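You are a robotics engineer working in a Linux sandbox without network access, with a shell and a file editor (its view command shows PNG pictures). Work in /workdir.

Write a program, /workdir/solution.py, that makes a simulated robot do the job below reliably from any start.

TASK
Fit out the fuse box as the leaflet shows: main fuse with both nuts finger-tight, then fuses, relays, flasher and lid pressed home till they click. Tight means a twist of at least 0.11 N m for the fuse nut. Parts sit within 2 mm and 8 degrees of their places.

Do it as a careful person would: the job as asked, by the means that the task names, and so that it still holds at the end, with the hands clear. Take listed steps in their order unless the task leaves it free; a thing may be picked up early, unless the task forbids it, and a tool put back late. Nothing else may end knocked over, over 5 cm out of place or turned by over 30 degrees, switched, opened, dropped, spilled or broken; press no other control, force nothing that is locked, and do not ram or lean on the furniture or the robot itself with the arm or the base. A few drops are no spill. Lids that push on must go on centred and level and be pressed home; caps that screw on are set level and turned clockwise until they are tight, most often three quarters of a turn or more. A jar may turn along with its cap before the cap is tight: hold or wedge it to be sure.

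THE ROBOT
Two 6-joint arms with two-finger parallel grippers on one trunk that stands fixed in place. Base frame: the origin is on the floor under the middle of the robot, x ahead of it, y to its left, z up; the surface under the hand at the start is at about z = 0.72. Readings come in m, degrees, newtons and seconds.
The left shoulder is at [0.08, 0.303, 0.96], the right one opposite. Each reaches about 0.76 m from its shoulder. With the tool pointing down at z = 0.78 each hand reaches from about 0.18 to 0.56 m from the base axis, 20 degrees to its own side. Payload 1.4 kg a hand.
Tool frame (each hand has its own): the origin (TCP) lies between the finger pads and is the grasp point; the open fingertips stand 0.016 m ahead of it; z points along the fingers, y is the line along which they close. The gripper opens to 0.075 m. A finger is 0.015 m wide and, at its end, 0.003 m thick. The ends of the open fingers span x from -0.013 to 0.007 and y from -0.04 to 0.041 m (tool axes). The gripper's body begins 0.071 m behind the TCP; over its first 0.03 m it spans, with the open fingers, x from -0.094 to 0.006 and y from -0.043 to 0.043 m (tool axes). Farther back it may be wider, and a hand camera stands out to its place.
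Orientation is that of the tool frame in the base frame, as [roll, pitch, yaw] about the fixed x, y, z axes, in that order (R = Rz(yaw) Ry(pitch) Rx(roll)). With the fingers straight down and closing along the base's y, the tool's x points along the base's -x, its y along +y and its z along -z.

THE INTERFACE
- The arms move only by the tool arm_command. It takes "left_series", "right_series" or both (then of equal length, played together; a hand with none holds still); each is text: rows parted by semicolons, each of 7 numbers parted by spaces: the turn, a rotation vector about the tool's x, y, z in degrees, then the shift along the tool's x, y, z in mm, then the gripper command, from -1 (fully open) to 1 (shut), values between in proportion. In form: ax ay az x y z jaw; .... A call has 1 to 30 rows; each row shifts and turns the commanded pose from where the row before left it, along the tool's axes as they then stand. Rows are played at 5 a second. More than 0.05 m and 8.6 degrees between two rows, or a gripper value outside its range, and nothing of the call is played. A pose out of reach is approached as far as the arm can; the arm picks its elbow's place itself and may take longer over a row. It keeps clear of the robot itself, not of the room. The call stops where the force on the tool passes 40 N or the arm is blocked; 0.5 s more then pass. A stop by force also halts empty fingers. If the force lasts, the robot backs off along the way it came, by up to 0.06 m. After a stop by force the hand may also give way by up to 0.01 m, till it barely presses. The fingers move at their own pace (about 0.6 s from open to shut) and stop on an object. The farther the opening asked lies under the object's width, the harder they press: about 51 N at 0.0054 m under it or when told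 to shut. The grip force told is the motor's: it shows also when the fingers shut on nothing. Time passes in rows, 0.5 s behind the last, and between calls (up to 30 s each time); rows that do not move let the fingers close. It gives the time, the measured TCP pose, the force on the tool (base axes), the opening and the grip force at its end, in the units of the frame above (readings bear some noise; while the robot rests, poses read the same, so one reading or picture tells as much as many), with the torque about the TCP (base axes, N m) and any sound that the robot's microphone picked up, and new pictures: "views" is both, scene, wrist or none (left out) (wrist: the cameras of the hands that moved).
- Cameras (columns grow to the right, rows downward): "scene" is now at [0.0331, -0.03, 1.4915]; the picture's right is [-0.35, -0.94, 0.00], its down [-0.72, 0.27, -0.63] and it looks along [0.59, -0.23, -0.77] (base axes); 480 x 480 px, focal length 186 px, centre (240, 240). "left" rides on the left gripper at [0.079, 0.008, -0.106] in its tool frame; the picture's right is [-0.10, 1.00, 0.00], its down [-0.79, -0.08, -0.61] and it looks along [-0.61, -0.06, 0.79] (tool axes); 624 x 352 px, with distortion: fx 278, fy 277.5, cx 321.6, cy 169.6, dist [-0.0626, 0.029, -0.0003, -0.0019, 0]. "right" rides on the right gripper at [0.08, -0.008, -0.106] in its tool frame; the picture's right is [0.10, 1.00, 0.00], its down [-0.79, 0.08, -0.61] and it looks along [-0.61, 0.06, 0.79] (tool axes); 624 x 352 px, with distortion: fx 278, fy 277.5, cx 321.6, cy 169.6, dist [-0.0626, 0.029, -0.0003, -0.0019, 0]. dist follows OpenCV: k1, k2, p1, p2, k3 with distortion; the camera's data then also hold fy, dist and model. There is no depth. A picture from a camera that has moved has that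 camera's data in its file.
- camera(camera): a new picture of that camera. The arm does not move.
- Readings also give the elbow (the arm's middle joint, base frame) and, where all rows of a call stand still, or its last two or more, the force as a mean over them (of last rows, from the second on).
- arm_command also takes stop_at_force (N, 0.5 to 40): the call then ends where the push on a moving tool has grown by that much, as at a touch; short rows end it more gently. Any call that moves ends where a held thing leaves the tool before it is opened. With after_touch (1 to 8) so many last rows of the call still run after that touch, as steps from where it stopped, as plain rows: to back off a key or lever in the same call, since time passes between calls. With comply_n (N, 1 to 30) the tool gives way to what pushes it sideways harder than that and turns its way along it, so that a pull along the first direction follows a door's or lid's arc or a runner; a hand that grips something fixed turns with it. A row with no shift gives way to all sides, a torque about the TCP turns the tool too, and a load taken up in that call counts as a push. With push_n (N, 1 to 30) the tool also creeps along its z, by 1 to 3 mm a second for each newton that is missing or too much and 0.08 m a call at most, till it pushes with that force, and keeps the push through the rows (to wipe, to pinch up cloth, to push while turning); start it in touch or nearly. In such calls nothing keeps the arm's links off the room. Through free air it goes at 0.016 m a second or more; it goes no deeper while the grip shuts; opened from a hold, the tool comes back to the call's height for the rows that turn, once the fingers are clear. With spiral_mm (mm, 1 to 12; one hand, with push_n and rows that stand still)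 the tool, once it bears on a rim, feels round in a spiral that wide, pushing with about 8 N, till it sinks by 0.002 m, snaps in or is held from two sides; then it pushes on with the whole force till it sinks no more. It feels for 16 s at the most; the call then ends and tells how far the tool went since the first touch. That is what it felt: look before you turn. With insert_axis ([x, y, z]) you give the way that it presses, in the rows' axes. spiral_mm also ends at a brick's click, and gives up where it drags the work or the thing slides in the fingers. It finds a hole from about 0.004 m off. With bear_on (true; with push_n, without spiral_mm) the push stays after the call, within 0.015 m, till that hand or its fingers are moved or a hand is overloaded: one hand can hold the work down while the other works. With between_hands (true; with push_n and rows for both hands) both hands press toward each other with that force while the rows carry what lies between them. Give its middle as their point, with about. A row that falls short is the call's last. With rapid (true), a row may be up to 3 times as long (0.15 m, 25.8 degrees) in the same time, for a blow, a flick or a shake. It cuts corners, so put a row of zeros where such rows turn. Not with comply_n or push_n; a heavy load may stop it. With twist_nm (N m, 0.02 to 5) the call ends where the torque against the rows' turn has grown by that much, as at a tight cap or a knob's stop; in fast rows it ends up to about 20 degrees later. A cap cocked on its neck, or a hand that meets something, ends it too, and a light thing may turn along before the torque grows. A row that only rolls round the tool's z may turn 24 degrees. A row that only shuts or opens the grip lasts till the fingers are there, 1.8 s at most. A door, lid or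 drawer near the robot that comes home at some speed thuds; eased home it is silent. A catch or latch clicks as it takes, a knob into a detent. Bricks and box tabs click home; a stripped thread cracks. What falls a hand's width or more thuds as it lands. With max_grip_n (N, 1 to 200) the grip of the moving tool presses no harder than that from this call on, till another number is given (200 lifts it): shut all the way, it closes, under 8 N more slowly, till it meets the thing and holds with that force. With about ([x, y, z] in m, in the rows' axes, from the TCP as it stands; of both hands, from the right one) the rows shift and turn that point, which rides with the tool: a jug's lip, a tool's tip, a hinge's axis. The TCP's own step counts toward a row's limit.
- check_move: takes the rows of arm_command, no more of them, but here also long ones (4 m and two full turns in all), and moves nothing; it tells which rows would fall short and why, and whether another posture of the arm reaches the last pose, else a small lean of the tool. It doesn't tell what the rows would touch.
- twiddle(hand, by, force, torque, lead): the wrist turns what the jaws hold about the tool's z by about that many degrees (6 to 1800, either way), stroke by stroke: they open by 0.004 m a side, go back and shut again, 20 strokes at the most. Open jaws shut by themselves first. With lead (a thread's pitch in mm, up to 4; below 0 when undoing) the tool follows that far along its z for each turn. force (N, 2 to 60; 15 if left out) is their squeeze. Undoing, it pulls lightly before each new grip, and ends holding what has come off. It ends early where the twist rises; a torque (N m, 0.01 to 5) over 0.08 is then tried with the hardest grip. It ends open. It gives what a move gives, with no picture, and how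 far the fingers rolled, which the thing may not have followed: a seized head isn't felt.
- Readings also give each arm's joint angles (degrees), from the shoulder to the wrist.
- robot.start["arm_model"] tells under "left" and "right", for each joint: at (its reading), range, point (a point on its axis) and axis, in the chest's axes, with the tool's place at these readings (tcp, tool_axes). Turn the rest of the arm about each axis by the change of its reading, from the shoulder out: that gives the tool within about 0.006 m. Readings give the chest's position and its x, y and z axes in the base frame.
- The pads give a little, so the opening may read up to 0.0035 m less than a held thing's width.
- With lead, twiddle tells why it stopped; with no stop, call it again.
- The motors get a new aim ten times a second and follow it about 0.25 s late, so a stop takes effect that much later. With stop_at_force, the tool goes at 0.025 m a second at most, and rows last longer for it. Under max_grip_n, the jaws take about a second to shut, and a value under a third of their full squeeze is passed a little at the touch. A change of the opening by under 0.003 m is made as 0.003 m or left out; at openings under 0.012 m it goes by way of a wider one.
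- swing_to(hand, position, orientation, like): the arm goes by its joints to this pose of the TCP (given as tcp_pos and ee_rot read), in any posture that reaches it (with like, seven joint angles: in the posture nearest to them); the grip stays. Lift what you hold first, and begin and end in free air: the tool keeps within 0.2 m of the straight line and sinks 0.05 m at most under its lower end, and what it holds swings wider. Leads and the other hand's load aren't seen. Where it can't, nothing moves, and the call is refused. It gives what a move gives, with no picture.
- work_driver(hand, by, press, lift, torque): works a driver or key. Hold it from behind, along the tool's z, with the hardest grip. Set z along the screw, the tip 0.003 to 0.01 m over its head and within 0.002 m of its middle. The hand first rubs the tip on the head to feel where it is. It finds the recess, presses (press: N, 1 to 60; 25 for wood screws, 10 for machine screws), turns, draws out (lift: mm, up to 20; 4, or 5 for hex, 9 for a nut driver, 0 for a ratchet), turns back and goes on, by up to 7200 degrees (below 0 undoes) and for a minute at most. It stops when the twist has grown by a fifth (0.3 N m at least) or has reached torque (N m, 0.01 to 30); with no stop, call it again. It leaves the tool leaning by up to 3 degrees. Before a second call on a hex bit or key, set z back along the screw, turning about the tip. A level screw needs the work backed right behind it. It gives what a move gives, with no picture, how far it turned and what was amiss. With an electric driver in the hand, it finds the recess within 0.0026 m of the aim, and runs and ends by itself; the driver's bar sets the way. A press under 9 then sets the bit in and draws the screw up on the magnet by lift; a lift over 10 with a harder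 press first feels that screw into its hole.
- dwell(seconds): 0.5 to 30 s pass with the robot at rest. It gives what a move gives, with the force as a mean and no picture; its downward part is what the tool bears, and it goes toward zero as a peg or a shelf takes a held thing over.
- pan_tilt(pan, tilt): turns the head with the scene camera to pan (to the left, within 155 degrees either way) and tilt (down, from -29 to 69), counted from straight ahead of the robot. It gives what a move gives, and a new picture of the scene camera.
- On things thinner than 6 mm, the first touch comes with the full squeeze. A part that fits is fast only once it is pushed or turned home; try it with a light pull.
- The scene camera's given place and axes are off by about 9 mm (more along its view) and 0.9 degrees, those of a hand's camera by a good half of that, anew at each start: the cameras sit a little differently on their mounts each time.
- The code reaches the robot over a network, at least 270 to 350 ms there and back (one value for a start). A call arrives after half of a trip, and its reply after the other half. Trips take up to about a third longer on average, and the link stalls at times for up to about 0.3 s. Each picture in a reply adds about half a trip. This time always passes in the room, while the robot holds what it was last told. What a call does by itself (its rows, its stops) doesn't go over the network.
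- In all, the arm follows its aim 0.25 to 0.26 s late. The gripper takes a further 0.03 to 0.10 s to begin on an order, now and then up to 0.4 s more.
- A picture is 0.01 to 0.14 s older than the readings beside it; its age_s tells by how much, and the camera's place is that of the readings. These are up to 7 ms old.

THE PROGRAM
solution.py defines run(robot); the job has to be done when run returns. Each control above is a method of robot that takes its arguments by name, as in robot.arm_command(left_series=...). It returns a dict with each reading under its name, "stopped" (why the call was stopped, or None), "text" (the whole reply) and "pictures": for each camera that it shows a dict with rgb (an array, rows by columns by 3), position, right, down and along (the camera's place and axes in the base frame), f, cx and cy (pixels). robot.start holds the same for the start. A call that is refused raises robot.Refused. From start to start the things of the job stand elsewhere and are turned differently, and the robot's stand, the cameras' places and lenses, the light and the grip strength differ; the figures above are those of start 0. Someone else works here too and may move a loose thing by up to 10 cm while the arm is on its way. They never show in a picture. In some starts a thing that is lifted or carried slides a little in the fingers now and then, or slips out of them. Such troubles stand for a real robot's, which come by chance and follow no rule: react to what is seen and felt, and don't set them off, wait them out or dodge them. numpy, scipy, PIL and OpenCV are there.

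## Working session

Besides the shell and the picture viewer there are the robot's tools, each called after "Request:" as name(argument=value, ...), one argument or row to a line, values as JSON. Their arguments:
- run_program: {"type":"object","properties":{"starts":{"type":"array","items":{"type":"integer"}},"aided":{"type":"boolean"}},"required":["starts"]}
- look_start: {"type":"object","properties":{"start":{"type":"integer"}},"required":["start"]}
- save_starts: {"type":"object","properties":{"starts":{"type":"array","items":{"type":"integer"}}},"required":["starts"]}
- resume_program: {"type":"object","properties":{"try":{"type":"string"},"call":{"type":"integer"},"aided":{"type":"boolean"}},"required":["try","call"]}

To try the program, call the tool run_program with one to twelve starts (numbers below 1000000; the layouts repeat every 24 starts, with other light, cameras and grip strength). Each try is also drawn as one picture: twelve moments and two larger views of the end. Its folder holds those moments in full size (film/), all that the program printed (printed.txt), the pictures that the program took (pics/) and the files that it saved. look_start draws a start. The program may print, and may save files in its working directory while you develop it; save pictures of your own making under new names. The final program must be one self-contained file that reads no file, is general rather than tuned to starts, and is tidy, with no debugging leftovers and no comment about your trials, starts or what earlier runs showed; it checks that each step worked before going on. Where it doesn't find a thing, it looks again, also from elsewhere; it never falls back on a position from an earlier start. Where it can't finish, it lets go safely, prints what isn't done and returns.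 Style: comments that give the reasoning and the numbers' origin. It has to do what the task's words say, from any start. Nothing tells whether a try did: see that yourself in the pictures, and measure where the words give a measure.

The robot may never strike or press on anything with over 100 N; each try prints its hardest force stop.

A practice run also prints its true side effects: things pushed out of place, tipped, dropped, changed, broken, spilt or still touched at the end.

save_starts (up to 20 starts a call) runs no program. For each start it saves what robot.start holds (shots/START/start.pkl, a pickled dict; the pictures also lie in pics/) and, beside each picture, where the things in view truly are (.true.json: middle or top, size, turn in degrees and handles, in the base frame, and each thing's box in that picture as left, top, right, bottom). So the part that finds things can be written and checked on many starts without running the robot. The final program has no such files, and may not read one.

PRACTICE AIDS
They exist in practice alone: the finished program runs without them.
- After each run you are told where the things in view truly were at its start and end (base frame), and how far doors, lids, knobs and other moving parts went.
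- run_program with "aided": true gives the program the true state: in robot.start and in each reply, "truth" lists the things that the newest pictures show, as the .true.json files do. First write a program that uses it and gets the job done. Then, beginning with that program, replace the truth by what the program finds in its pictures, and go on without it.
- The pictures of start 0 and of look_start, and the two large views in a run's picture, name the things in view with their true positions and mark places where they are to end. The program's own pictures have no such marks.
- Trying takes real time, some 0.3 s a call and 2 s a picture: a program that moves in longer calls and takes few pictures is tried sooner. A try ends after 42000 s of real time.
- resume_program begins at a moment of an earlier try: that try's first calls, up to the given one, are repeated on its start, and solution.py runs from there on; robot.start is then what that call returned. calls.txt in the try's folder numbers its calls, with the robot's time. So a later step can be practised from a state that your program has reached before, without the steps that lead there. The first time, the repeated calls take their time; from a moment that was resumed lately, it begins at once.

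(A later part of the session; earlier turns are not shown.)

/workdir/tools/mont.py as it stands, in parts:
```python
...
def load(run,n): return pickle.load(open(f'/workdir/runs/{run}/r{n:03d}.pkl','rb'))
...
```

```bash
cd /workdir && cat src/s1_geom.py src/s2_arm.py
```

```text
import itertools

import cv2
import numpy as np
from scipy.optimize import least_squares
from scipy.spatial.transform import Rotation

cv2.setNumThreads(1)
MM = 0.001
DEG = np.pi / 180
UP = np.array([0.0, 0.0, 1.0])


class Trouble(Exception):
    """A step did not work out; the caller looks again and tries anew."""


# ---------------------------------------------------------------- geometry
# A pose is a 4 x 4 matrix.  Lengths are in metres, angles in radians.

def unit(v):
    return np.asarray(v, float) / np.linalg.norm(v)


def rot(v):
    """Rotation matrix of a rotation vector."""
    return cv2.Rodrigues(np.asarray(v, float))[0]


def rotvec(R):
    return Rotation.from_matrix(R).as_rotvec()


def pose(p=(0, 0, 0), R=None):
    T = np.eye(4)
    T[:3, 3] = p
    if R is not None:
        T[:3, :3] = R
    return T


def shift(x=0.0, y=0.0, z=0.0):
    return pose((x, y, z))


def turn(x=0.0, y=0.0, z=0.0):
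    return pose(R=rot((x, y, z)))


def inv(T):
    return pose(-T[:3, :3].T @ T[:3, 3], T[:3, :3].T)


def apply(T, points):
    return np.asarray(points, float) @ T[:3, :3].T + T[:3, 3]


def nudge(T, d):
    """T shifted by d[:3] and turned by d[3:], both along its own axes."""
    return T @ pose(d[:3], rot(d[3:]))


def between(A, B):
    """The six numbers that nudge A into B."""
    D = inv(A) @ B
    return np.r_[D[:3, 3], rotvec(D[:3, :3])]


def blend(A, B, s):
    return nudge(A, s * between(A, B))


def wrap(angle, period=2 * np.pi):
    return (angle + period / 2) % period - period / 2


def heading(v):
    return np.arctan2(v[1], v[0])


def tool_pose(p, yaw=0.0, lean=0.0, roll=0.0, side=0.0):
    """Fingers down, facing `yaw`, leaning forward by `lean`; the camera is then behind them."""
    return pose(p) @ turn(z=yaw) @ turn(y=-lean) @ turn(x=side) @ turn(y=np.pi) @ turn(z=roll)


def grid(xs, ys, z=0.0):
    X, Y = np.meshgrid(xs, ys, indexing="ij")
    return np.stack([X, Y, np.full_like(X, z)], -1)


# ---------------------------------------------------------------- pictures

class View:
    """One picture and the pose of its camera (x right, y down, z along the view)."""

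    def __init__(self, picture):
        self.rgb = np.ascontiguousarray(picture["rgb"])
        axes = np.array([picture["right"], picture["down"], picture["along"]], float).T
        self.T = pose(picture["position"], Rotation.from_matrix(axes).as_matrix())
        self.K = np.array([[picture["f"], 0, picture["cx"]],
                           [0, picture.get("fy", picture["f"]), picture["cy"]], [0, 0, 1.0]])
        self.dist = np.array(picture.get("dist", np.zeros(5)), float)
        self.free = np.ones(self.rgb.shape[:2], np.uint8)    # 0 where a gripper hides the scene

    @property
    def centre(self):
        return self.T[:3, 3]

    def pixels(self, P):
        """Pixels of points that are given in the camera's axes."""
        z = np.maximum(P[..., 2], 1e-4)
        x, y = P[..., 0] / z, P[..., 1] / z
        k1, k2, p1, p2, k3 = self.dist
        r = np.minimum(x * x + y * y, 4.0)
        g = 1 + r * (k1 + r * (k2 + r * k3))
        u = x * g + 2 * p1 * x * y + p2 * (r + 2 * x * x)
        v = y * g + p1 * (r + 2 * y * y) + 2 * p2 * x * y
        return np.stack([self.K[0, 0] * u + self.K[0, 2], self.K[1, 1] * v + self.K[1, 2]], -1)

    def project(self, P):
        return self.pixels((np.asarray(P, float) - self.centre) @ self.T[:3, :3])

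    def rays(self, uv):
        uv = np.asarray(uv, float)
        n = cv2.undistortPointsIter(uv.reshape(-1, 1, 2), self.K, self.dist, None, None, (3, 20, 1e-9))
        n = n.reshape(uv.shape)
        return np.concatenate([n, np.ones_like(n[..., :1])], -1) @ self.T[:3, :3].T

    def on_level(self, uv, z):
        d = self.rays(uv)
        return self.centre + d * ((z - self.centre[2]) / d[..., 2])[..., None]

    def sample(self, uv, image=None):
        """Interpolated values at a two-dimensional array of pixels; 0 outside the picture."""
        uv = np.clip(uv, -1e4, 1e4).astype(np.float32)
        return cv2.remap(self.rgb if image is None else image, uv[..., 0], uv[..., 1], cv2.INTER_LINEAR)

    def hide(self, points, margin):
        """Marks the outline of a convex body as hidden."""
        hull = cv2.convexHull(np.clip(self.project(points), -3e3, 3e3).astype(np.int32))
        cv2.fillConvexPoly(self.free, hull, 0)
        cv2.polylines(self.free, [hull], True, 0, max(1, 2 * margin))


# ---------------------------------------------------------------- the arms

JOINTS = [0, 1, 3, 4, 5, 6]        # the third of the seven readings is a dummy
FULL_OPENING = 0.075
TIP = 16 * MM                      # the fingertips, ahead of the TCP
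# Joint stiffness (N m / rad), from force readings against the joints' lag when pressing on the bench.
STIFFNESS = np.array([80.0, 80.0, 80.0, 10.0, 10.0, 10.0])
# Lag at which a joint breaks loose from its friction: first guesses, refined as the arm moves.
FRICTION = np.array([0.3, 1.6, 1.1, 1.35, 0.9, 0.8]) * DEG
STRETCHED = 22 * DEG               # the controller straightens the elbow to about 18 degrees


def finger_solids(opening):
    """The two fingers as four convex bodies in the tool frame.

    A finger, measured with the other hand's camera, is a wedge: 13 x 3 mm at the tip, its edge
    away from the camera sloping back at 47 degrees, 7 mm thick 30 mm up and 22 mm at its root.
    """
    tip = [(6, 0, 16), (-7, 0, 16), (6, 3, 16), (-7, 3, 16)]
    waist = [(4.5, 0, -14), (-40, 0, -14), (4.5, 7, -14), (-40, 7, -14)]
    root = [(2, 0, -66), (-94, 0, -55), (2, 22, -66), (-94, 22, -55)]
    return [(np.array(a + b) * MM + [0, opening / 2, 0]) * [1, side, 1]
            for side in (1, -1) for a, b in ((tip, waist), (waist, root))]


def cuboid(low, high):
    return np.array(list(itertools.product(*zip(low, high))), float)


GRIPPER_BODY = cuboid((-0.094, -0.05, -0.10), (0.006, 0.05, -0.062))


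class Hand:
    """One arm with its gripper and camera.

    Joint values `q` are always motor readings.  `tool(q)` is where the tool truly is: it adds the
    joint errors found by `calibrate`.  The command is tracked as joint values too, since friction
    and stiffness belong to the joints.
    """

    def __init__(self, robot, side):
        self.robot, self.side = robot, side
        start, model = robot.start, robot.start["arm_model"][side]
        chest = np.array(start["chest position"], float)
        self.q_start = np.array(model["at"])[JOINTS] * DEG
        self.limits = np.array(model["range"])[JOINTS] * DEG
        self.points = np.array(model["point"])[JOINTS] + chest
        self.axes = np.array([unit(model["axis"][j]) for j in JOINTS])
        axes = Rotation.from_matrix(np.array(model["tool_axes"]).T).as_matrix()
        self.tool_start = pose(model["tcp"] + chest, axes)
        self.shoulder = self.points[0]
        self.offsets = np.zeros(6)
        self.droop = np.zeros(6)
        self.edge = {1: FRICTION.copy(), -1: FRICTION.copy()}
        self.jaw = -1.0
        self.sounds = []
        self.read(start)
        self.command = self.q.copy()
        self.eye = inv(self.forward(self.q)) @ View(start["pictures"][side]).T
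        self.finger_margin = 16     # pixels; the camera's mount is some 5 mm off until calibrated

    # -- kinematics

    def chain(self, q):
        """Tool pose by the arm's model, and its Jacobian (joints by rows; shift, then turn)."""
        R, t, points, axes = np.eye(3), np.zeros(3), [], []
        for point, axis, angle in zip(self.points, self.axes, q - self.q_start):
            points.append(R @ point + t)
            axes.append(R @ axis)
            Q = rot(axis * angle)
            t, R = t + R @ (point - Q @ point), R @ Q
        T = pose(t, R) @ self.tool_start
        axes = np.array(axes)
        return T, np.hstack([np.cross(axes, T[:3, 3] - np.array(points)), axes])

    def forward(self, q):
        return self.chain(q)[0]

    def true_joints(self, q):
        return q + self.offsets

    def tool(self, q=None):
        return self.forward(self.true_joints(self.q if q is None else q))

    def solve(self, T, seed=None, margin=4 * DEG):
        """Readings at which the tool is truly at T, or None if that is out of reach."""
        q = np.array(self.rough_solution(T) if seed is None else seed, float)
        weights = np.array([1, 1, 1, 0.2, 0.2, 0.2])
        for _ in range(25):
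            now, J = self.chain(self.true_joints(q))
            error = weights * np.r_[T[:3, 3] - now[:3, 3], rotvec(T[:3, :3] @ now[:3, :3].T)]
            if np.linalg.norm(error) < 2e-5:
                return q if self.slack(q) > margin else None
            J = J * weights
            step = np.linalg.solve(J @ J.T + 1e-6 * np.eye(6), J @ error)
            q += step * min(1.0, 0.4 / np.abs(step).max())
            if q[2] < 10 * DEG:
                break
        return None

    def rough_solution(self, T):
        """A start for `solve`: the start posture, swung and rolled toward T."""
        q = self.q_start.copy()
        wrist = apply(T, (-0.044, 0, -0.166)) - self.shoulder
        swing = heading(wrist) - heading(apply(self.tool_start, (-0.044, 0, -0.166)) - self.shoulder)
        q[0] += swing * self.axes[0, 2]
        now, J = self.chain(q)
        q[5] += np.clip(rotvec(T[:3, :3] @ now[:3, :3].T) @ J[5, 3:], -3, 3)
        return q

    def slack(self, q):
        """Distance to the nearest joint limit."""
        return min((q - self.limits[:, 0]).min(), (self.limits[:, 1] - q).min(), q[2] - STRETCHED + 4 * DEG)

    # -- readings

    def read(self, reply):
        """Takes the state from a reply.  The joints come in tenths of a degree, and the tool's
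        position in tenths of a millimetre; together they give the joints more finely."""
        name = self.side + "_"
        q = np.array(reply[name + "joint angles"], float)[JOINTS] * DEG
        R = Rotation.from_euler("xyz", reply[name + "ee_rot"], degrees=True).as_matrix()
        self.reading = pose(reply[name + "tcp_pos"], R)
        T, J = self.chain(q)
        weights = np.array([6e3] * 3 + [2e3] * 9)
        error = np.r_[self.reading[:3, 3] - T[:3, 3], rotvec(R @ T[:3, :3].T), np.zeros(6)]
        self.q = q + np.linalg.lstsq(np.vstack([J.T, np.eye(6)]) * weights[:, None], error * weights, rcond=None)[0]
        self.opening = reply[name + "opening"]
        self.grip_force = reply[name + "gripper_force"]
        self.force = np.array(reply.get(name + "mean force", reply[name + "contact_force"]), float)
        self.moment = np.array(reply[name + "moment"], float)
        self.reply = reply

    def view(self, picture=None):
        """A picture of this hand's camera (a new one if none is given) with its true pose."""
        view = View(picture or self.robot.camera(camera=self.side)["pictures"][self.side])
        view.q, view.opening, view.tool, view.hand = self.q.copy(), self.opening, self.tool(), self
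        view.T = view.tool @ self.eye
        for solid in finger_solids(self.opening) + [GRIPPER_BODY]:
            view.hide(apply(view.tool, solid), self.finger_margin)
        keep_view(view)  #DBG
        return view

    # -- moving

    def rows(self, commands):
        """Rows for arm_command that pass through the given joint commands."""
        rows, last = [], self.command
        for q in commands:
            step = between(self.forward(last), self.forward(q))
            parts = int(max(np.linalg.norm(step[:3]) / 0.045, np.linalg.norm(step[3:]) / (7.8 * DEG))) + 1
            for k in range(parts):
                d = between(*(self.forward(last + (q - last) * (k + i) / parts) for i in (0, 1)))
                rows.append(" ".join("%.4f" % v for v in (*d[3:] / DEG, *d[:3] / MM, self.jaw)))
            last = q
        return rows

    def send(self, rows, **options):
        reply = self.robot.arm_command(**{self.side + "_series": ";".join(rows)}, **options)
        self.take(reply)
        return reply

    def take(self, reply):
        self.read(reply)
        self.sounds += [line for line in reply["text"].splitlines() if "sound" in line.lower()]
        trace(self, reply)  #DBG

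    def play(self, commands, **options):
        """Commands the joints as given.  Returns whether all of it was played."""
        rows = self.rows(commands)
        for first in range(0, len(rows), 30):
            reply = self.send(rows[first:first + 30], **options)
            if reply["stopped"] or "out of reach" in reply["text"]:
                self.rebase()
                return False
        self.command = np.array(commands[-1])
        return True

    def rebase(self):
        """After a stop or a built-in routine the command is unknown: sets it to where the arm is."""
        angles = Rotation.from_matrix(self.reading[:3, :3]).as_euler("xyz", degrees=True)
        self.command = self.q.copy()
        try:
            self.take(self.robot.swing_to(hand=self.side, position=self.reading[:3, 3].tolist(),
                                          orientation=angles.tolist(), like=self.reply[self.side + "_joint angles"]))
        except self.robot.Refused:
            log("rebase refused")  #DBG
            pass

    def lead(self, direction):
        return np.where(direction > 0, self.edge[1], -self.edge[-1]) * np.abs(direction)

    def follow(self, path, share=0.95, hold=2, learn=True):
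        """Moves the joints along `path`.  A joint only turns while its command leads it by its
        friction lag, so that lead is added on the way and taken off at the end."""
        start, at, direction, commands = self.q.copy(), self.q.copy(), np.zeros(6), []
        for q in path:
            moving = np.abs(q - at) > 0.04 * DEG
            direction = np.where(moving, np.sign(q - at), direction)
            if not commands and len(path) > 1:
                commands.append(start + 0.8 * self.lead(direction))
            at = np.where(moving, q, at)
            commands.append(at + share * self.lead(direction))
        peak = commands[-1]
        if not self.play(commands + [peak] * hold + [at]):
            raise Trouble("the %s arm was stopped: %s" % (self.side, self.reply["stopped"]))
        for j in np.flatnonzero(direction) if learn else ():
            way = int(direction[j])
            lag, edge = way * (peak[j] - self.q[j]), self.edge[way]
            if abs(self.q[j] - start[j]) > 0.06 * DEG:
                edge[j] += 0.7 * (np.clip(lag, 0.4 * FRICTION[j], 1.8 * FRICTION[j] + 0.2 * DEG) - edge[j])
            else:       # it stuck
                edge[j] = min(max(edge[j], 0.5 * (edge[j] + lag)) + 0.05 * DEG, 1.8 * FRICTION[j] + 0.2 * DEG)

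    def line(self, T, step=15 * MM, start=None, margin=2.5 * DEG):
        """Joint path that takes the tool straight to T, or None."""
        q = self.q if start is None else start
        A, path = self.tool(q), []
        d = between(A, T)
        count = int(max(np.linalg.norm(d[:3]) / step, np.linalg.norm(d[3:]) / (5 * DEG))) + 1
        for k in range(1, count + 1):
            q = self.solve(nudge(A, d * k / count), q, margin if k == count else 0.0)
            if q is None:
                return None
            path.append(q)
        return path

    def arc(self, q_goal, start=None):
        """Joint path that turns all joints evenly, in steps of a row or less."""
        q = self.q if start is None else start
        count = int(np.abs(q_goal - q).max() / (4 * DEG)) + 1
        return [q + (q_goal - q) * k / count for k in range(1, count + 1)]

    def go(self, T, step=15 * MM, **options):
        path = self.line(T, step)
        if path is None:
            raise Trouble("out of the %s arm's reach" % self.side)
        self.follow(path, **options)

    def settle(self, T, point=(0, 0, TIP), within=0.5 * MM, angle=0.7 * DEG, scale=(1, 1, 1), tries=8):
        """Brings `point` of the tool onto its place in T; returns the distance left.

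        The wrist joints stick and then jump by up to 0.9 degrees, while the three large joints
        creep by tenths.  So the wrist is left alone once it is within `angle`, and the large
        joints make up for it.  `scale` weighs the error along the base's axes.
        """
        goal, target = self.solve(T, self.q, 2.5 * DEG), apply(T, point)
        if goal is None:
            raise Trouble("out of the %s arm's reach" % self.side)
        for attempt in range(tries + 1):
            left = np.linalg.norm((apply(self.tool(), point) - target) * scale)
            loose = np.abs(goal - self.q)[3:] > angle * np.array([1, 0.7, 0.7]) * (1 + 0.15 * attempt)
            if (left < within * (1 + 0.1 * attempt) and not loose.any()) or attempt == tries:
                return left
            q = np.r_[goal[:3], np.where(loose, goal[3:], self.q[3:])]
            for _ in range(3):
                now, J = self.chain(self.true_joints(q))
                lever = apply(now, point) - now[:3, 3]
                J = J[:3, :3] + np.cross(J[:3, 3:], lever)
                q[:3] += np.linalg.solve(J @ J.T + 1e-4 * np.eye(3), J @ (target - apply(now, point)))
            effect = np.linalg.norm(J * scale, axis=1) * np.abs(q - self.q)[:3]
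            q[:3] = np.where(effect > 0.45 * within, q[:3], self.q[:3])
            self.follow([q], share=1.0)

    def set_opening(self, opening):
        """Opens or closes the fingers to a width, with the arm at rest."""
        self.jaw = float(np.clip(1 - 2 * opening / FULL_OPENING, -1, 1))
        self.play([self.command] * 3)
```

```bash
cd /workdir && cat src/s3_box.py src/dbg.py tools/build tools/last tools/mont.py tools/t_box.py
```

```text
# ---------------------------------------------------------------- the fuse box
# Box frame: origin in the middle of the top, x to the back (the blade fuses are in front), y to the
# left.  All figures were measured on a mosaic of hand-camera pictures of the top.

BOX_HALF = np.array([67.5, 95.0]) * MM
BOX_HEIGHT = 30 * MM
# The white print: centre of brightness x, y, middle x, y, size x, y and amount of white (mm, mm2).
MARKS = np.array(
    [(23.97, 70.16, 23.5, 70.1, 10.8, 22.0, 105), (24.43, 23.09, 23.5, 23.1, 10.8, 21.2, 95),
     (24.17, -23.89, 23.5, -23.9, 10.8, 22.0, 107), (23.71, -70.47, 23.7, -69.7, 5.0, 27.3, 63),
     (-12.36, 74.46, -12.3, 74.3, 6.4, 14.2, 38), (-12.40, 36.23, -12.3, 36.3, 6.4, 14.4, 38),
     (-16.34, -42.46, -16.3, -42.8, 5.8, 36.3, 106)]
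    + [(x, y, -60.3, 70 - 20 * k, 6.6, 4.8 if white < 20 else 9.2, white) for k, (x, y, white) in enumerate(
        [(-60.48, 69.84, 27), (-60.44, 49.80, 27), (-60.36, 29.97, 29), (-60.43, 9.79, 27),
         (-60.29, -10.05, 30), (-60.37, -30.19, 29), (-60.21, -49.81, 17), (-60.32, -69.87, 30)])])
MARK_POINTS = np.c_[MARKS[:, :2] * MM, np.zeros(len(MARKS))]
STUDS = np.array([(0.5, -18.0, 0.0), (0.5, -68.0, 0.0)]) * MM
STUD_TOP = 19 * MM


def sketch_box(xs, ys):
    """The box's top as a grey picture over a grid of the box frame."""
    P = grid(xs, ys)[..., :2]
    image = np.where((np.abs(P) < BOX_HALF).all(-1), 0.0, 0.35)
    for _, _, x, y, dx, dy, white in MARKS:
        image[(np.abs(P / MM - (x, y)) < (dx / 2, dy / 2)).all(-1)] = white / (dx * dy)
    return image.astype(np.float32)


def best_matches(image, draw, yaws, count=1, valid=None):
    """Correlates `image` with the templates draw(yaw); returns (score, yaw, row, column) peaks."""
    scores = []
    for yaw in yaws:
        template = draw(yaw)
        pad = [(n // 2, n // 2) for n in template.shape[:2]] + [(0, 0)] * (image.ndim - 2)
        scores.append(cv2.matchTemplate(np.pad(image, pad), template, cv2.TM_CCORR) / np.linalg.norm(template))
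    scores, peaks = np.array(scores), []
    for _ in range(count):
        k, row, column = np.unravel_index(scores.argmax(), scores.shape)
        peaks.append((scores[k, row, column], yaws[k], row, column))
        scores[:, max(0, row - 20):row + 20, max(0, column - 20):column + 20] = -np.inf
    return peaks


def box_candidates(view, bench):
    """Likely box poses in a head picture: a dark slab with the brown parts block on its right."""
    cell = 4 * MM
    xs, ys = np.arange(0.2, 0.9, cell), np.arange(-0.7, 0.7, cell)
    uv = view.project(grid(xs, ys, bench + 0.02))
    logs = np.log(view.sample(uv).astype(np.float32) + 8)
    planes = np.dstack([logs.mean(2), 2 * (logs[..., 0] - logs[..., 2])])
    planes -= np.median(planes[40:110, 90:260], axis=(0, 1))
    planes = np.clip(planes, -0.8, 0.8) * view.sample(uv, view.free)[..., None]

    def draw(yaw):
        P = np.abs(apply(turn(z=-yaw), grid(*[np.arange(-90, 91) * cell] * 2))[..., None, :2] - [(0, 0), (0, -0.257)])
        box, block = ((P[..., k, :] < half).all(-1) for k, half in enumerate((BOX_HALF, (0.084, 0.104))))
        around = (P[..., 0, :] < BOX_HALF + 0.04).all(-1) & ~box
        return (box[..., None] * [-1, -0.7] + around[..., None] * [0.6, 0.4] + block[..., None] * [0, 0.6]).astype(np.float32)

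    peaks = best_matches(planes.astype(np.float32), draw, np.arange(-60, 61, 4) * DEG, 3)
    return [shift(xs[row], ys[column], bench + BOX_HEIGHT) @ turn(z=yaw) for _, yaw, row, column in peaks]


def whiteness(view):
    if not hasattr(view, "white"):
        view.white = view.rgb.min(2).astype(np.float32)
    return view.white


def search_marks(view, box):
    """The box's pose as this view has it, searched up to 70 mm and 14 degrees around `box`."""
    cell = 1.5 * MM
    xs, ys = np.arange(-100, 101) * cell, np.arange(-120, 121) * cell
    best = None
    for rise in (-0.015, 0.0, 0.015):
        uv = view.project(apply(box, grid(xs, ys, rise)))
        grey, free = view.sample(uv, whiteness(view)), view.sample(uv, view.free)
        ground = cv2.morphologyEx(cv2.GaussianBlur(grey, (0, 0), 0.7), cv2.MORPH_OPEN, np.ones((11, 11)))
        dark = ground < np.percentile(grey[60:140, 70:170], 30) * 1.5 + 5
        marks = cv2.GaussianBlur(np.clip((grey - ground) / (ground + 30), 0, 1.5) * dark * free, (0, 0), 1.5)
        top = cv2.GaussianBlur(sketch_box(xs[50:-50], ys[50:-50]) * (np.abs(grid(xs[50:-50], ys[50:-50])[..., :2]) < BOX_HALF).all(-1),
                               (0, 0), 1.5)
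        top -= cv2.GaussianBlur(top, (0, 0), 6)
        middle = (top.shape[1] // 2, top.shape[0] // 2)
        peak = best_matches(marks, lambda yaw: cv2.warpAffine(top, cv2.getRotationMatrix2D(middle, yaw / DEG, 1), top.shape[::-1]),
                            np.arange(-14, 15, 2) * DEG)[0]
        if best is None or peak[0] > best[0]:
            best = peak[0], box @ shift(xs[peak[2]], ys[peak[3]], rise) @ turn(z=peak[1])
    return best[1]


def measure_marks(view, box, free, margin):
    """Centres of brightness of the marks that lie in plain sight: their numbers and pixels.

    Blur does not move such a centre.  A mark that is partly covered shows too little or too much
    white, compared with the others, and is left out.
    """
    found = []
    for k, (_, _, x, y, dx, dy, white) in enumerate(MARKS):
        xs, ys = (c + np.arange(-n, n + 1) * 0.4 for c, n in ((x, int((dx / 2 + margin) / 0.4)), (y, int((dy / 2 + margin) / 0.4))))
        P = grid(xs * MM, ys * MM)
        uv = view.project(apply(box, P))
        if view.sample(uv, free).min() < 1:
            continue
        grey = view.sample(uv, whiteness(view))
        ground = np.percentile(np.r_[grey[0], grey[-1], grey[:, 0], grey[:, -1]], 40)
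        weight = np.clip(grey - ground - 0.08 * (grey.max() - ground), 0, None)
        if grey.max() > 1.25 * ground + 8:
            centre = (P * weight[..., None]).sum((0, 1)) / weight.sum()
            found.append((k, weight.sum() / white, *view.project(apply(box, centre))))
    found = np.array(found).reshape(-1, 4)
    if len(found):
        found = found[np.abs(np.log(found[:, 1] / np.median(found[:, 1]))) < 0.45]
    return found[:, 0].astype(int), found[:, 2:]


def sight_box(view, box, covers=(), loose=False):
    """The box's pose as this view has it, starting from `box`; None if too few marks fit.

    `covers` are convex bodies in the box frame that may hide marks.  With `loose` the start is
    taken to be rough in all six degrees of freedom; otherwise height and tilt are trusted more.
    """
    prior = np.array([20, 20, 20, 100, 100, 100] if loose else [4, 4, 1.0, 5, 5, 15]) * MM
    d = np.zeros(6)
    for margin in (4.0, 3.5, 3.0, 2.8, 2.8) if loose else (3.3, 2.8, 2.8):
        seen, mask = nudge(box, d), view.free
        view.free = mask.copy()
        studs = [stud + cuboid((-4 * MM, -4 * MM, 0), (4 * MM, 4 * MM, STUD_TOP)) for stud in STUDS]
        for solid in studs + list(covers):
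            view.hide(apply(seen, solid), 0)
        free, view.free = view.free, mask
        marks, uv = measure_marks(view, seen, free, margin)
        if len(marks) < 4:
            return None
        fit = least_squares(lambda x: np.r_[(view.project(apply(nudge(box, x * prior), MARK_POINTS[marks])) - uv).ravel() / 0.3, x],
                            d / prior, loss="soft_l1", max_nfev=15)
        d = fit.x * prior
    good = np.linalg.norm(fit.fun[:-6].reshape(-1, 2), axis=1) < 2.5
    view.marks = marks[good], uv[good]
    if good.sum() < max(4, 0.6 * len(marks)) or (loose and good.sum() < 7):
        return None
    return nudge(box, d)
import pickle as _pk, os as _os, time as _time, sys as _sys  #DBG
np.set_printoptions(precision=2, suppress=True, linewidth=220)  #DBG
_D = dict(n=0, calls=0, f=None, t=None, t0=_time.time(), on=_os.path.exists('.link'), sim=0)  #DBG
def log(*a):  #DBG
    if not _D['on']: return print(*a) if _os.environ.get('V') else None  #DBG
    if _D['f'] is None: _D['f'] = open('log.txt', 'w')  #DBG
    print('[%d %d %.0f]' % (_D['calls'], _D['n'], _D['sim']), *a, file=_D['f'], flush=True)  #DBG
def trace(h, r):  #DBG
    if not _D['on']: return  #DBG
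    if _D['t'] is None: _D['t'] = open('trace.txt', 'w')  #DBG
    _D['calls'] += 1; _D['sim'] = r['time']; _D['truth'] = r.get('truth')  #DBG
    extra = [l for l in r['text'].splitlines() if not l.startswith(('left_', 'right_', 'time', 'chest', 'head')) and 'joints allow' not in l]  #DBG
    print(_D['calls'], r['time'], '%.0f/%.0f' % (_time.time() - _D['t0'], _time.process_time()), _sys._getframe(2).f_code.co_name, h.side[0], 'tip', apply(h.tool(), (0, 0, TIP)) / MM, 'q', h.q / DEG, 'F', h.force, 'M', h.moment, 'op', h.opening, h.grip_force, r['stopped'] or '', *extra, file=_D['t'], flush=True)  #DBG
def keep_view(v):  #DBG
    if not _D['on']: return  #DBG
    _D['n'] += 1; v.n = _D['n']; d = dict(v.__dict__); d['side'] = d.pop('hand').side if 'hand' in d else 'scene'  #DBG
    d['rgb'] = cv2.imencode('.png', v.rgb)[1]; d['free'] = cv2.imencode('.png', v.free)[1]; d['truth'] = _D.get('truth')  #DBG
    _os.makedirs('v', exist_ok=True); _pk.dump(d, open('v/%04d.pkl' % _D['n'], 'wb'))  #DBG
def load_view(run, n):  #DBG
    v = View.__new__(View); v.__dict__ = _pk.load(open('%s/v/%04d.pkl' % (run, n), 'rb'))  #DBG
    v.rgb = cv2.imdecode(v.rgb, -1); v.free = cv2.imdecode(v.free, -1); return v  #DBG
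#!/bin/bash
# tools/build [extra.py]  -> solution.py (debug);  tools/build final -> stripped
cd /workdir
if [ "$1" = final ]; then cat $(ls src/s[0-9]*.py | sort) | grep -v '#DBG$' > solution.py
else cat $(ls src/s[0-9]*.py | sort) src/dbg.py > dev/sol.py; cat dev/sol.py $1 > solution.py; fi
#!/bin/bash
ls -d /workdir/runs/*_start* | sort -V | tail -${1:-1}
import cv2,pickle,numpy as np,sys
def load(run,n): return pickle.load(open(f'/workdir/runs/{run}/r{n:03d}.pkl','rb'))
def mont(t,cols,out='/workdir/pics/a.png'):
    h=max(x.shape[0] for x in t);w=max(x.shape[1] for x in t)
    t=[np.pad(x,((0,h-x.shape[0]),(0,w-x.shape[1]),(0,0))) for x in t]
    t+=[np.zeros_like(t[0])]*(-len(t)%cols)
    cv2.imwrite(out,np.vstack([np.hstack(t[i:i+cols]) for i in range(0,len(t),cols)]))
if __name__=='__main__':
    run=sys.argv[1];cols=int(sys.argv[2]);sc=float(sys.argv[3]);t=[]
    for a in sys.argv[4:]:
        for c,p in load(run,int(a))['pictures'].items():
            im=cv2.resize(np.ascontiguousarray(p['rgb'][:,:,::-1]),None,fx=sc,fy=sc,interpolation=cv2.INTER_AREA if sc<1 else cv2.INTER_CUBIC)
            cv2.putText(im,a+c[0],(3,14),0,.5,(0,255,255),1);t.append(im)
    mont(t,cols)
import sys;sys.path[:0]=['/workdir/dev','/workdir/tools']
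from sol import *; from mont import *
class Rb: pass
for s in range(24):
    r=Rb();r.start=st=pickle.load(open(f'shots/{s}/start.pkl','rb'))
    c=box_candidates(View(st['pictures']['scene']),.72);o=[]
    for h in('left','right'):
        H=Hand(r,h);v=H.view(st['pictures'][h]);b=sight_box(v,search_marks(v,c[0]),loose=True)
        if b is not None:o+=[h[0],len(v.marks[0]),between(c[0],b)/[MM,MM,MM,DEG,DEG,DEG]]
    print(s,c[0][:2,3]/MM,round(heading(c[0][:3,0])/DEG),*o)
```

View /workdir/start0/pics/000_scene.png

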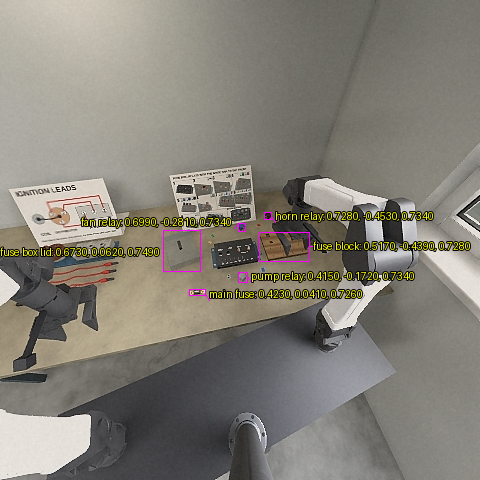

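```bash
cd /workdir && ls -la runs/007_start0 | head -80; cat shots/0/pics/*scene*.true.json | head -60; ls shots/0 shots/0/pics
```

```text
total 19940
drwxr-xr-x  4 agent agent   4096 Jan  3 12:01 .
drwxr-xr-x 10 agent agent   4096 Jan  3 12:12 ..
-rw-r--r--  1 agent agent   1537 Jan  1  1970 calls.txt
drwxr-xr-x  2 agent agent   4096 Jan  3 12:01 film
-rw-r--r--  1 agent agent 973839 Jan  1  1970 film.png
-rw-r--r--  1 agent agent  10223 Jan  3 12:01 log.txt
drwxr-xr-x  2 agent agent   4096 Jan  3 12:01 pics
-rw-r--r--  1 agent agent      0 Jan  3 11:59 printed.txt
-rw-r--r--  1 agent agent   2060 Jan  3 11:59 r001.pkl
-rw-r--r--  1 agent agent 661626 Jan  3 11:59 r002.pkl
-rw-r--r--  1 agent agent   2062 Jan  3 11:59 r003.pkl
-rw-r--r--  1 agent agent 661634 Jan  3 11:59 r004.pkl
-rw-r--r--  1 agent agent   2058 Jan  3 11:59 r005.pkl
-rw-r--r--  1 agent agent 661629 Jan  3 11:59 r006.pkl
-rw-r--r--  1 agent agent   2061 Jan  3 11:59 r007.pkl
-rw-r--r--  1 agent agent   2061 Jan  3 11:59 r008.pkl
-rw-r--r--  1 agent agent 661618 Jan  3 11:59 r009.pkl
-rw-r--r--  1 agent agent   2060 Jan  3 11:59 r010.pkl
-rw-r--r--  1 agent agent   2057 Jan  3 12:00 r011.pkl
-rw-r--r--  1 agent agent 661627 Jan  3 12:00 r012.pkl
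-rw-r--r--  1 agent agent   2067 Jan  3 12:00 r013.pkl
-rw-r--r--  1 agent agent   2065 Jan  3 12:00 r014.pkl
-rw-r--r--  1 agent agent 661623 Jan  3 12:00 r015.pkl
-rw-r--r--  1 agent agent   2062 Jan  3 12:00 r016.pkl
-rw-r--r--  1 agent agent   2067 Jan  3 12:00 r017.pkl
-rw-r--r--  1 agent agent 661624 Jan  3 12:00 r018.pkl
-rw-r--r--  1 agent agent   2065 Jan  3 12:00 r019.pkl
-rw-r--r--  1 agent agent   2061 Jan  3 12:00 r020.pkl
-rw-r--r--  1 agent agent 661631 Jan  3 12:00 r021.pkl
-rw-r--r--  1 agent agent   2065 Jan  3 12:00 r022.pkl
-rw-r--r--  1 agent agent   2058 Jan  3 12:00 r023.pkl
-rw-r--r--  1 agent agent 661627 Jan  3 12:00 r024.pkl
-rw-r--r--  1 agent agent   2063 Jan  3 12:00 r025.pkl
-rw-r--r--  1 agent agent   2064 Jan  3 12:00 r026.pkl
-rw-r--r--  1 agent agent 661632 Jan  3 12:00 r027.pkl
-rw-r--r--  1 agent agent   2064 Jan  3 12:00 r028.pkl
-rw-r--r--  1 agent agent   2057 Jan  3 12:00 r029.pkl
-rw-r--r--  1 agent agent 661624 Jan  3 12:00 r030.pkl
-rw-r--r--  1 agent agent   2057 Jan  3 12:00 r031.pkl
-rw-r--r--  1 agent agent   2061 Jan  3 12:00 r032.pkl
-rw-r--r--  1 agent agent 661622 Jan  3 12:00 r033.pkl
-rw-r--r--  1 agent agent   2065 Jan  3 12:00 r034.pkl
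-rw-r--r--  1 agent agent   2069 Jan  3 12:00 r035.pkl
-rw-r--r--  1 agent agent 661626 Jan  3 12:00 r036.pkl
-rw-r--r--  1 agent agent   2065 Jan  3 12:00 r037.pkl
-rw-r--r--  1 agent agent 661626 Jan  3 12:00 r038.pkl
-rw-r--r--  1 agent agent   2059 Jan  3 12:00 r039.pkl
-rw-r--r--  1 agent agent   2060 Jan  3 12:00 r040.pkl
-rw-r--r--  1 agent agent   2065 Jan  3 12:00 r041.pkl
-rw-r--r--  1 agent agent 661636 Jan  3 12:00 r042.pkl
-rw-r--r--  1 agent agent   2065 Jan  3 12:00 r043.pkl
-rw-r--r--  1 agent agent 661628 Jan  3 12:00 r044.pkl
-rw-r--r--  1 agent agent   2065 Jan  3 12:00 r045.pkl
-rw-r--r--  1 agent agent 661632 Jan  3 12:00 r046.pkl
-rw-r--r--  1 agent agent   2067 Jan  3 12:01 r047.pkl
-rw-r--r--  1 agent agent 661631 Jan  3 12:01 r048.pkl
-rw-r--r--  1 agent agent 661630 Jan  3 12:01 r049.pkl
-rw-r--r--  1 agent agent   2060 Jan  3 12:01 r050.pkl
-rw-r--r--  1 agent agent 661624 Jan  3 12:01 r051.pkl
-rw-r--r--  1 agent agent   2058 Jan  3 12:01 r052.pkl
-rw-r--r--  1 agent agent 661626 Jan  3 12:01 r053.pkl
-rw-r--r--  1 agent agent   2052 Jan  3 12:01 r054.pkl
-rw-r--r--  1 agent agent 661620 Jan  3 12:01 r055.pkl
-rw-r--r--  1 agent agent   2053 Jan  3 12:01 r056.pkl
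-rw-r--r--  1 agent agent 661623 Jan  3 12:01 r057.pkl
-rw-r--r--  1 agent agent   2056 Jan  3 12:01 r058.pkl
-rw-r--r--  1 agent agent 661623 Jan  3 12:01 r059.pkl
-rw-r--r--  1 agent agent   2064 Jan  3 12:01 r060.pkl
-rw-r--r--  1 agent agent 661631 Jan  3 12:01 r061.pkl
-rw-r--r--  1 agent agent   2059 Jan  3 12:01 r062.pkl
-rw-r--r--  1 agent agent 661625 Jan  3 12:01 r063.pkl
-rw-r--r--  1 agent agent   2060 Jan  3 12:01 r064.pkl
-rw-r--r--  1 agent agent 661626 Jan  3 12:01 r065.pkl
-rw-r--r--  1 agent agent   2064 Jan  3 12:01 r066.pkl
-rw-r--r--  1 agent agent 661628 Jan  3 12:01 r067.pkl
-rw-r--r--  1 agent agent   2054 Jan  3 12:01 r068.pkl
-rw-r--r--  1 agent agent 661621 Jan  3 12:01 r069.pkl
-rw-r--r--  1 agent agent   1132 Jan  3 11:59 solution.py
{"time_s": 0.0, "things": [{"name": "main fuse", "centre": [0.423, 0.041, 0.726], "size": [0.068, 0.018, 0.012], "yaw": 75.0, "tilt": 0, "foot_top_z": [0.72, 0.732], "box": [189, 289, 205, 295]}, {"name": "ten amp fuse", "centre": [0.687, -0.377, 0.722], "size": [0.005, 0.019, 0.019], "yaw": -41.0, "tilt": 90, "foot_top_z": [0.72, 0.725]}, {"name": "fifteen amp fuse", "centre": [0.418, -0.273, 0.722], "size": [0.005, 0.019, 0.019], "yaw": -97.0, "tilt": 90, "foot_top_z": [0.72, 0.725]}, {"name": "ten amp fuse", "centre": [0.31, -0.424, 0.722], "size": [0.005, 0.019, 0.019], "yaw": 39.0, "tilt": 90, "foot_top_z": [0.72, 0.725]}, {"name": "fifteen amp fuse", "centre": [0.568, -0.593, 0.722], "size": [0.005, 0.019, 0.019], "yaw": 131.0, "tilt": 90, "foot_top_z": [0.72, 0.725]}, {"name": "twenty amp fuse", "centre": [0.314, -0.215, 0.722], "size": [0.005, 0.019, 0.019], "yaw": -153.0, "tilt": 90, "foot_top_z": [0.72, 0.725]}, {"name": "horn relay", "centre": [0.728, -0.453, 0.734], "size": [0.028, 0.028, 0.036], "yaw":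 116.0, "tilt": 90, "foot_top_z": [0.72, 0.748], "box": [264, 212, 271, 219]}, {"name": "fan relay", "centre": [0.699, -0.281, 0.734], "size": [0.028, 0.028, 0.036], "yaw": -164.0, "tilt": 90, "foot_top_z": [0.72, 0.748], "box": [238, 223, 245, 231]}, {"name": "pump relay", "centre": [0.415, -0.172, 0.734], "size": [0.028, 0.028, 0.036], "yaw": -63.0, "tilt": 90, "foot_top_z": [0.72, 0.748], "box": [238, 272, 247, 282]}, {"name": "flasher unit", "centre": [0.475, -0.566, 0.734], "size": [0.028, 0.028, 0.037], "yaw": -99.0, "tilt": 91, "foot_top_z": [0.715, 0.753]}, {"name": "cartridge fuse", "centre": [0.368, -0.27, 0.726], "size": [0.014, 0.012, 0.022], "yaw": 63.0, "tilt": 90, "foot_top_z": [0.72, 0.732]}, {"name": "fuse nut", "centre": [0.445, -0.114, 0.725], "size": [0.015, 0.013, 0.01], "yaw": -123.0, "tilt": 0, "foot_top_z": [0.72, 0.73]}, {"name": "fuse nut", "centre": [0.503, -0.306, 0.725], "size": [0.015, 0.013, 0.01], "yaw": -139.0, "tilt": 0, "foot_top_z": [0.72, 0.73]}, {"name": "fuse box lid", "centre": [0.673, 0.062, 0.749], "size": [0.197, 0.142, 0.059], "yaw": -178.0, "tilt": 0, "foot_top_z": [0.72, 0.779], "box": [163, 230, 200, 271]}, {"name": "fuse block", "centre": [0.517, -0.439, 0.728], "size": [0.208, 0.168, 0.016], "yaw": -100.0, "tilt": 0, "foot_top_z": [0.72, 0.736], "box": [259, 232, 309, 261]}, {"name": "short lead boot", "centre": [0.596, 0.477, 0.728], "size": [0.017, 0.017, 0.049], "yaw": 170.0, "tilt": 90, "foot_top_z": [0.718, 0.738]}]}shots/0:
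pics
start.pkl

shots/0/pics:
000_left.json
000_left.png
000_left.true.json
000_right.json
000_right.png
000_right.true.json
000_scene.json
000_scene.png
000_scene.true.json
```

```bash
cd /workdir && python3 tools/mont.py 007_start0 3 0.9 2 4 6 9 12 15 18 21 24 27 30 33
```

```text
(no output)
```

View /workdir/pics/a.png

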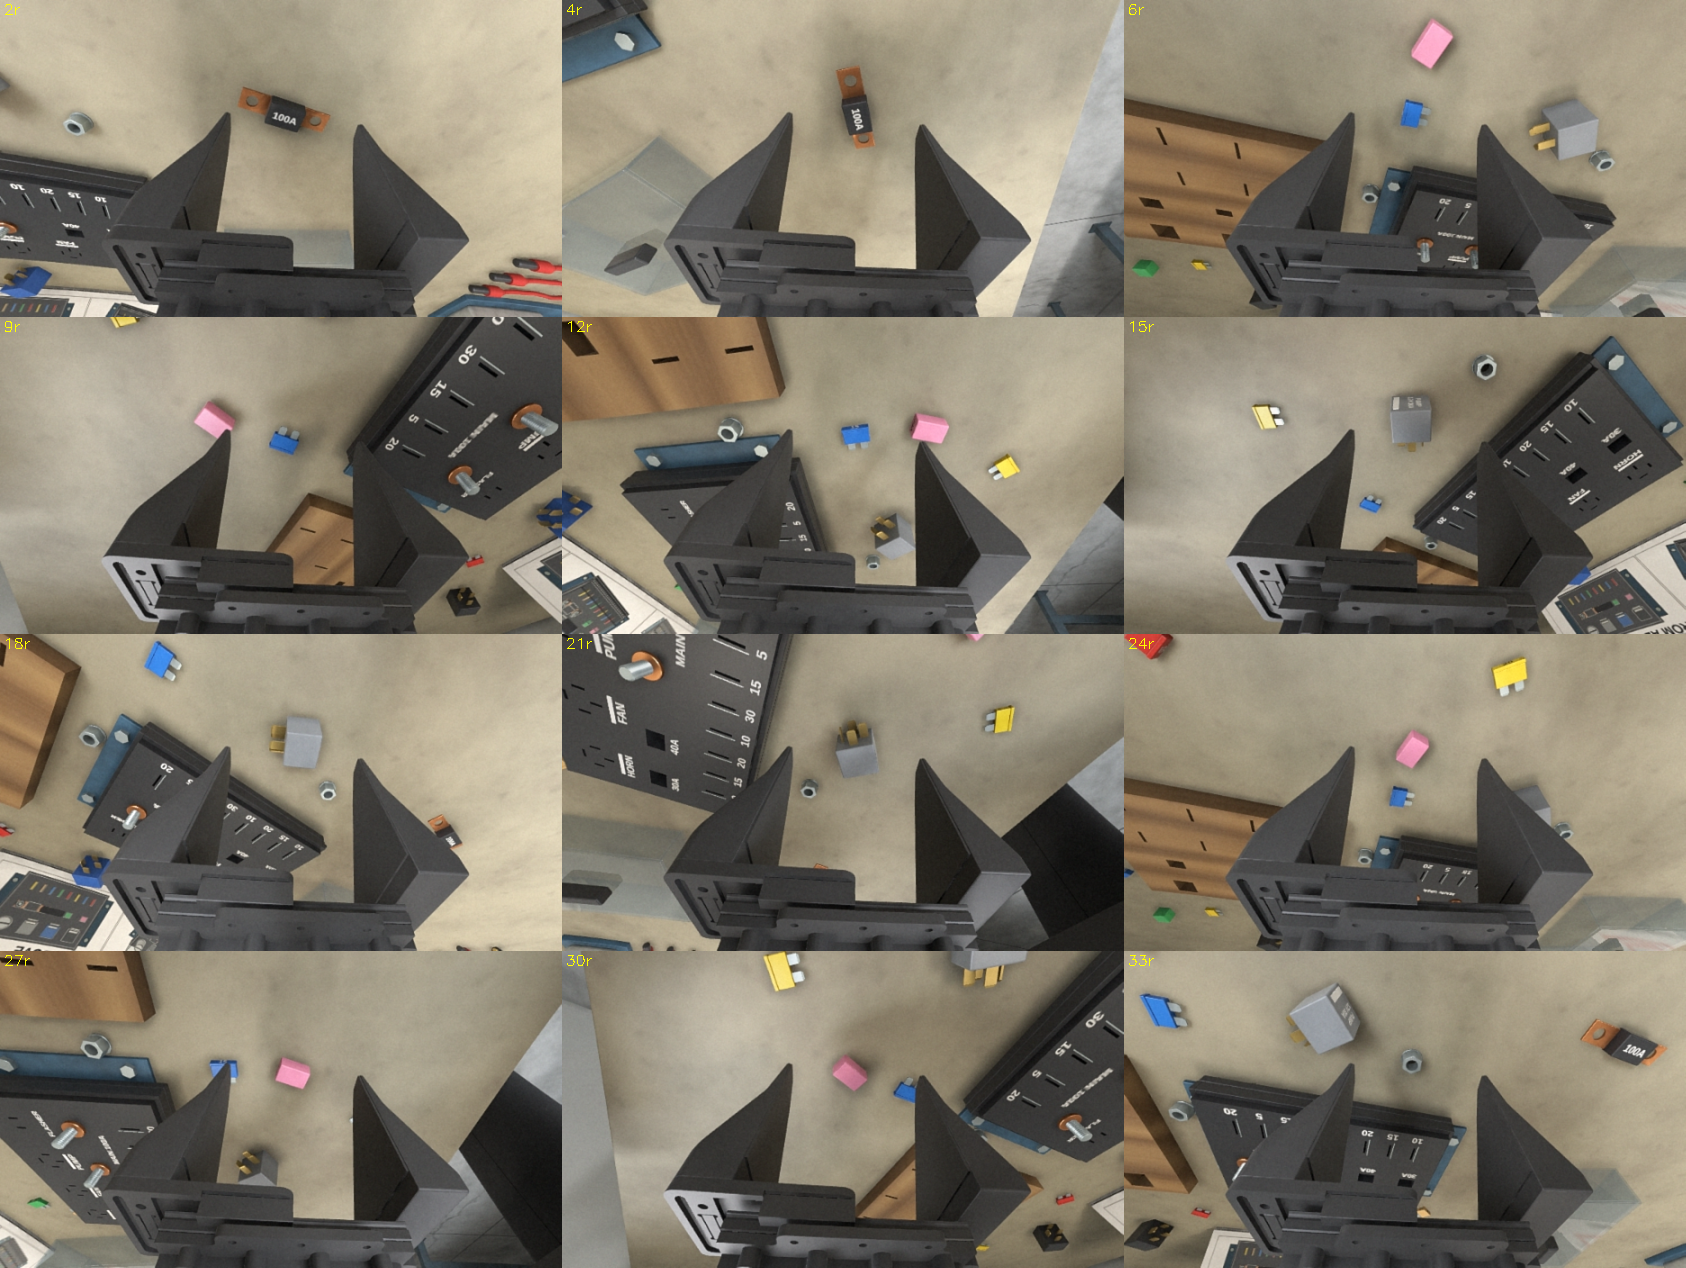

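```bash
cd /workdir && python3 tools/mont.py 007_start0 3 0.9 48 49 51 53 55 57 59 61 63 65 67 69; python3 - <<'E'
import pickle,numpy as np
st=pickle.load(open('shots/0/start.pkl','rb'))
for k,v in st['arm_model']['right'].items(): print(k,v)
print([k for k in st])
E
```

```text
at [-8.74, 10.0, 0.0, 100.05, 69.04, 90.08, -9.98]
range [[-148.0, 173.0], [-88.0, 118.0], [0.0, 0.0], [2.0, 175.0], [-88.0, 88.0], [2.0, 178.0], [-118.0, 118.0]]
point [[0.06, -0.3, -0.0409], [0.0798, -0.303, 0.0], [0.0798, -0.303, 0.0], [0.1251, -0.31, 0.26], [0.3729, -0.3481, 0.2324], [0.4131, -0.3543, 0.159], [0.3746, -0.3484, 0.1231]]
axis [[0.0, 0.0, 1.0], [0.152, 0.9884, 0.0], [0.0, 0.0, 0.0], [0.152, 0.9884, 0.0], [0.152, 0.9884, 0.0], [-0.9883, 0.152, -0.016], [0.0156, -0.0038, -0.9999]]
slides [False, False, False, False, False, False, False]
tcp [0.3327, -0.3499, -0.0086]
tool_axes [[-0.9996, -0.0216, -0.0155], [-0.0216, 0.9998, -0.0041], [0.0156, -0.0038, -0.9999]]
['stopped', 'text', 'time', 'left_tcp_pos', 'left_ee_rot', 'left_contact_force', 'left_moment', 'left_opening', 'left_gripper_force', 'left_joint angles', 'left_elbow', 'right_tcp_pos', 'right_ee_rot', 'right_contact_force', 'right_moment', 'right_opening', 'right_gripper_force', 'right_joint angles', 'right_elbow', 'chest position', 'chest axes', 'head pan, tilt', 'pictures', 'arm_model']
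```

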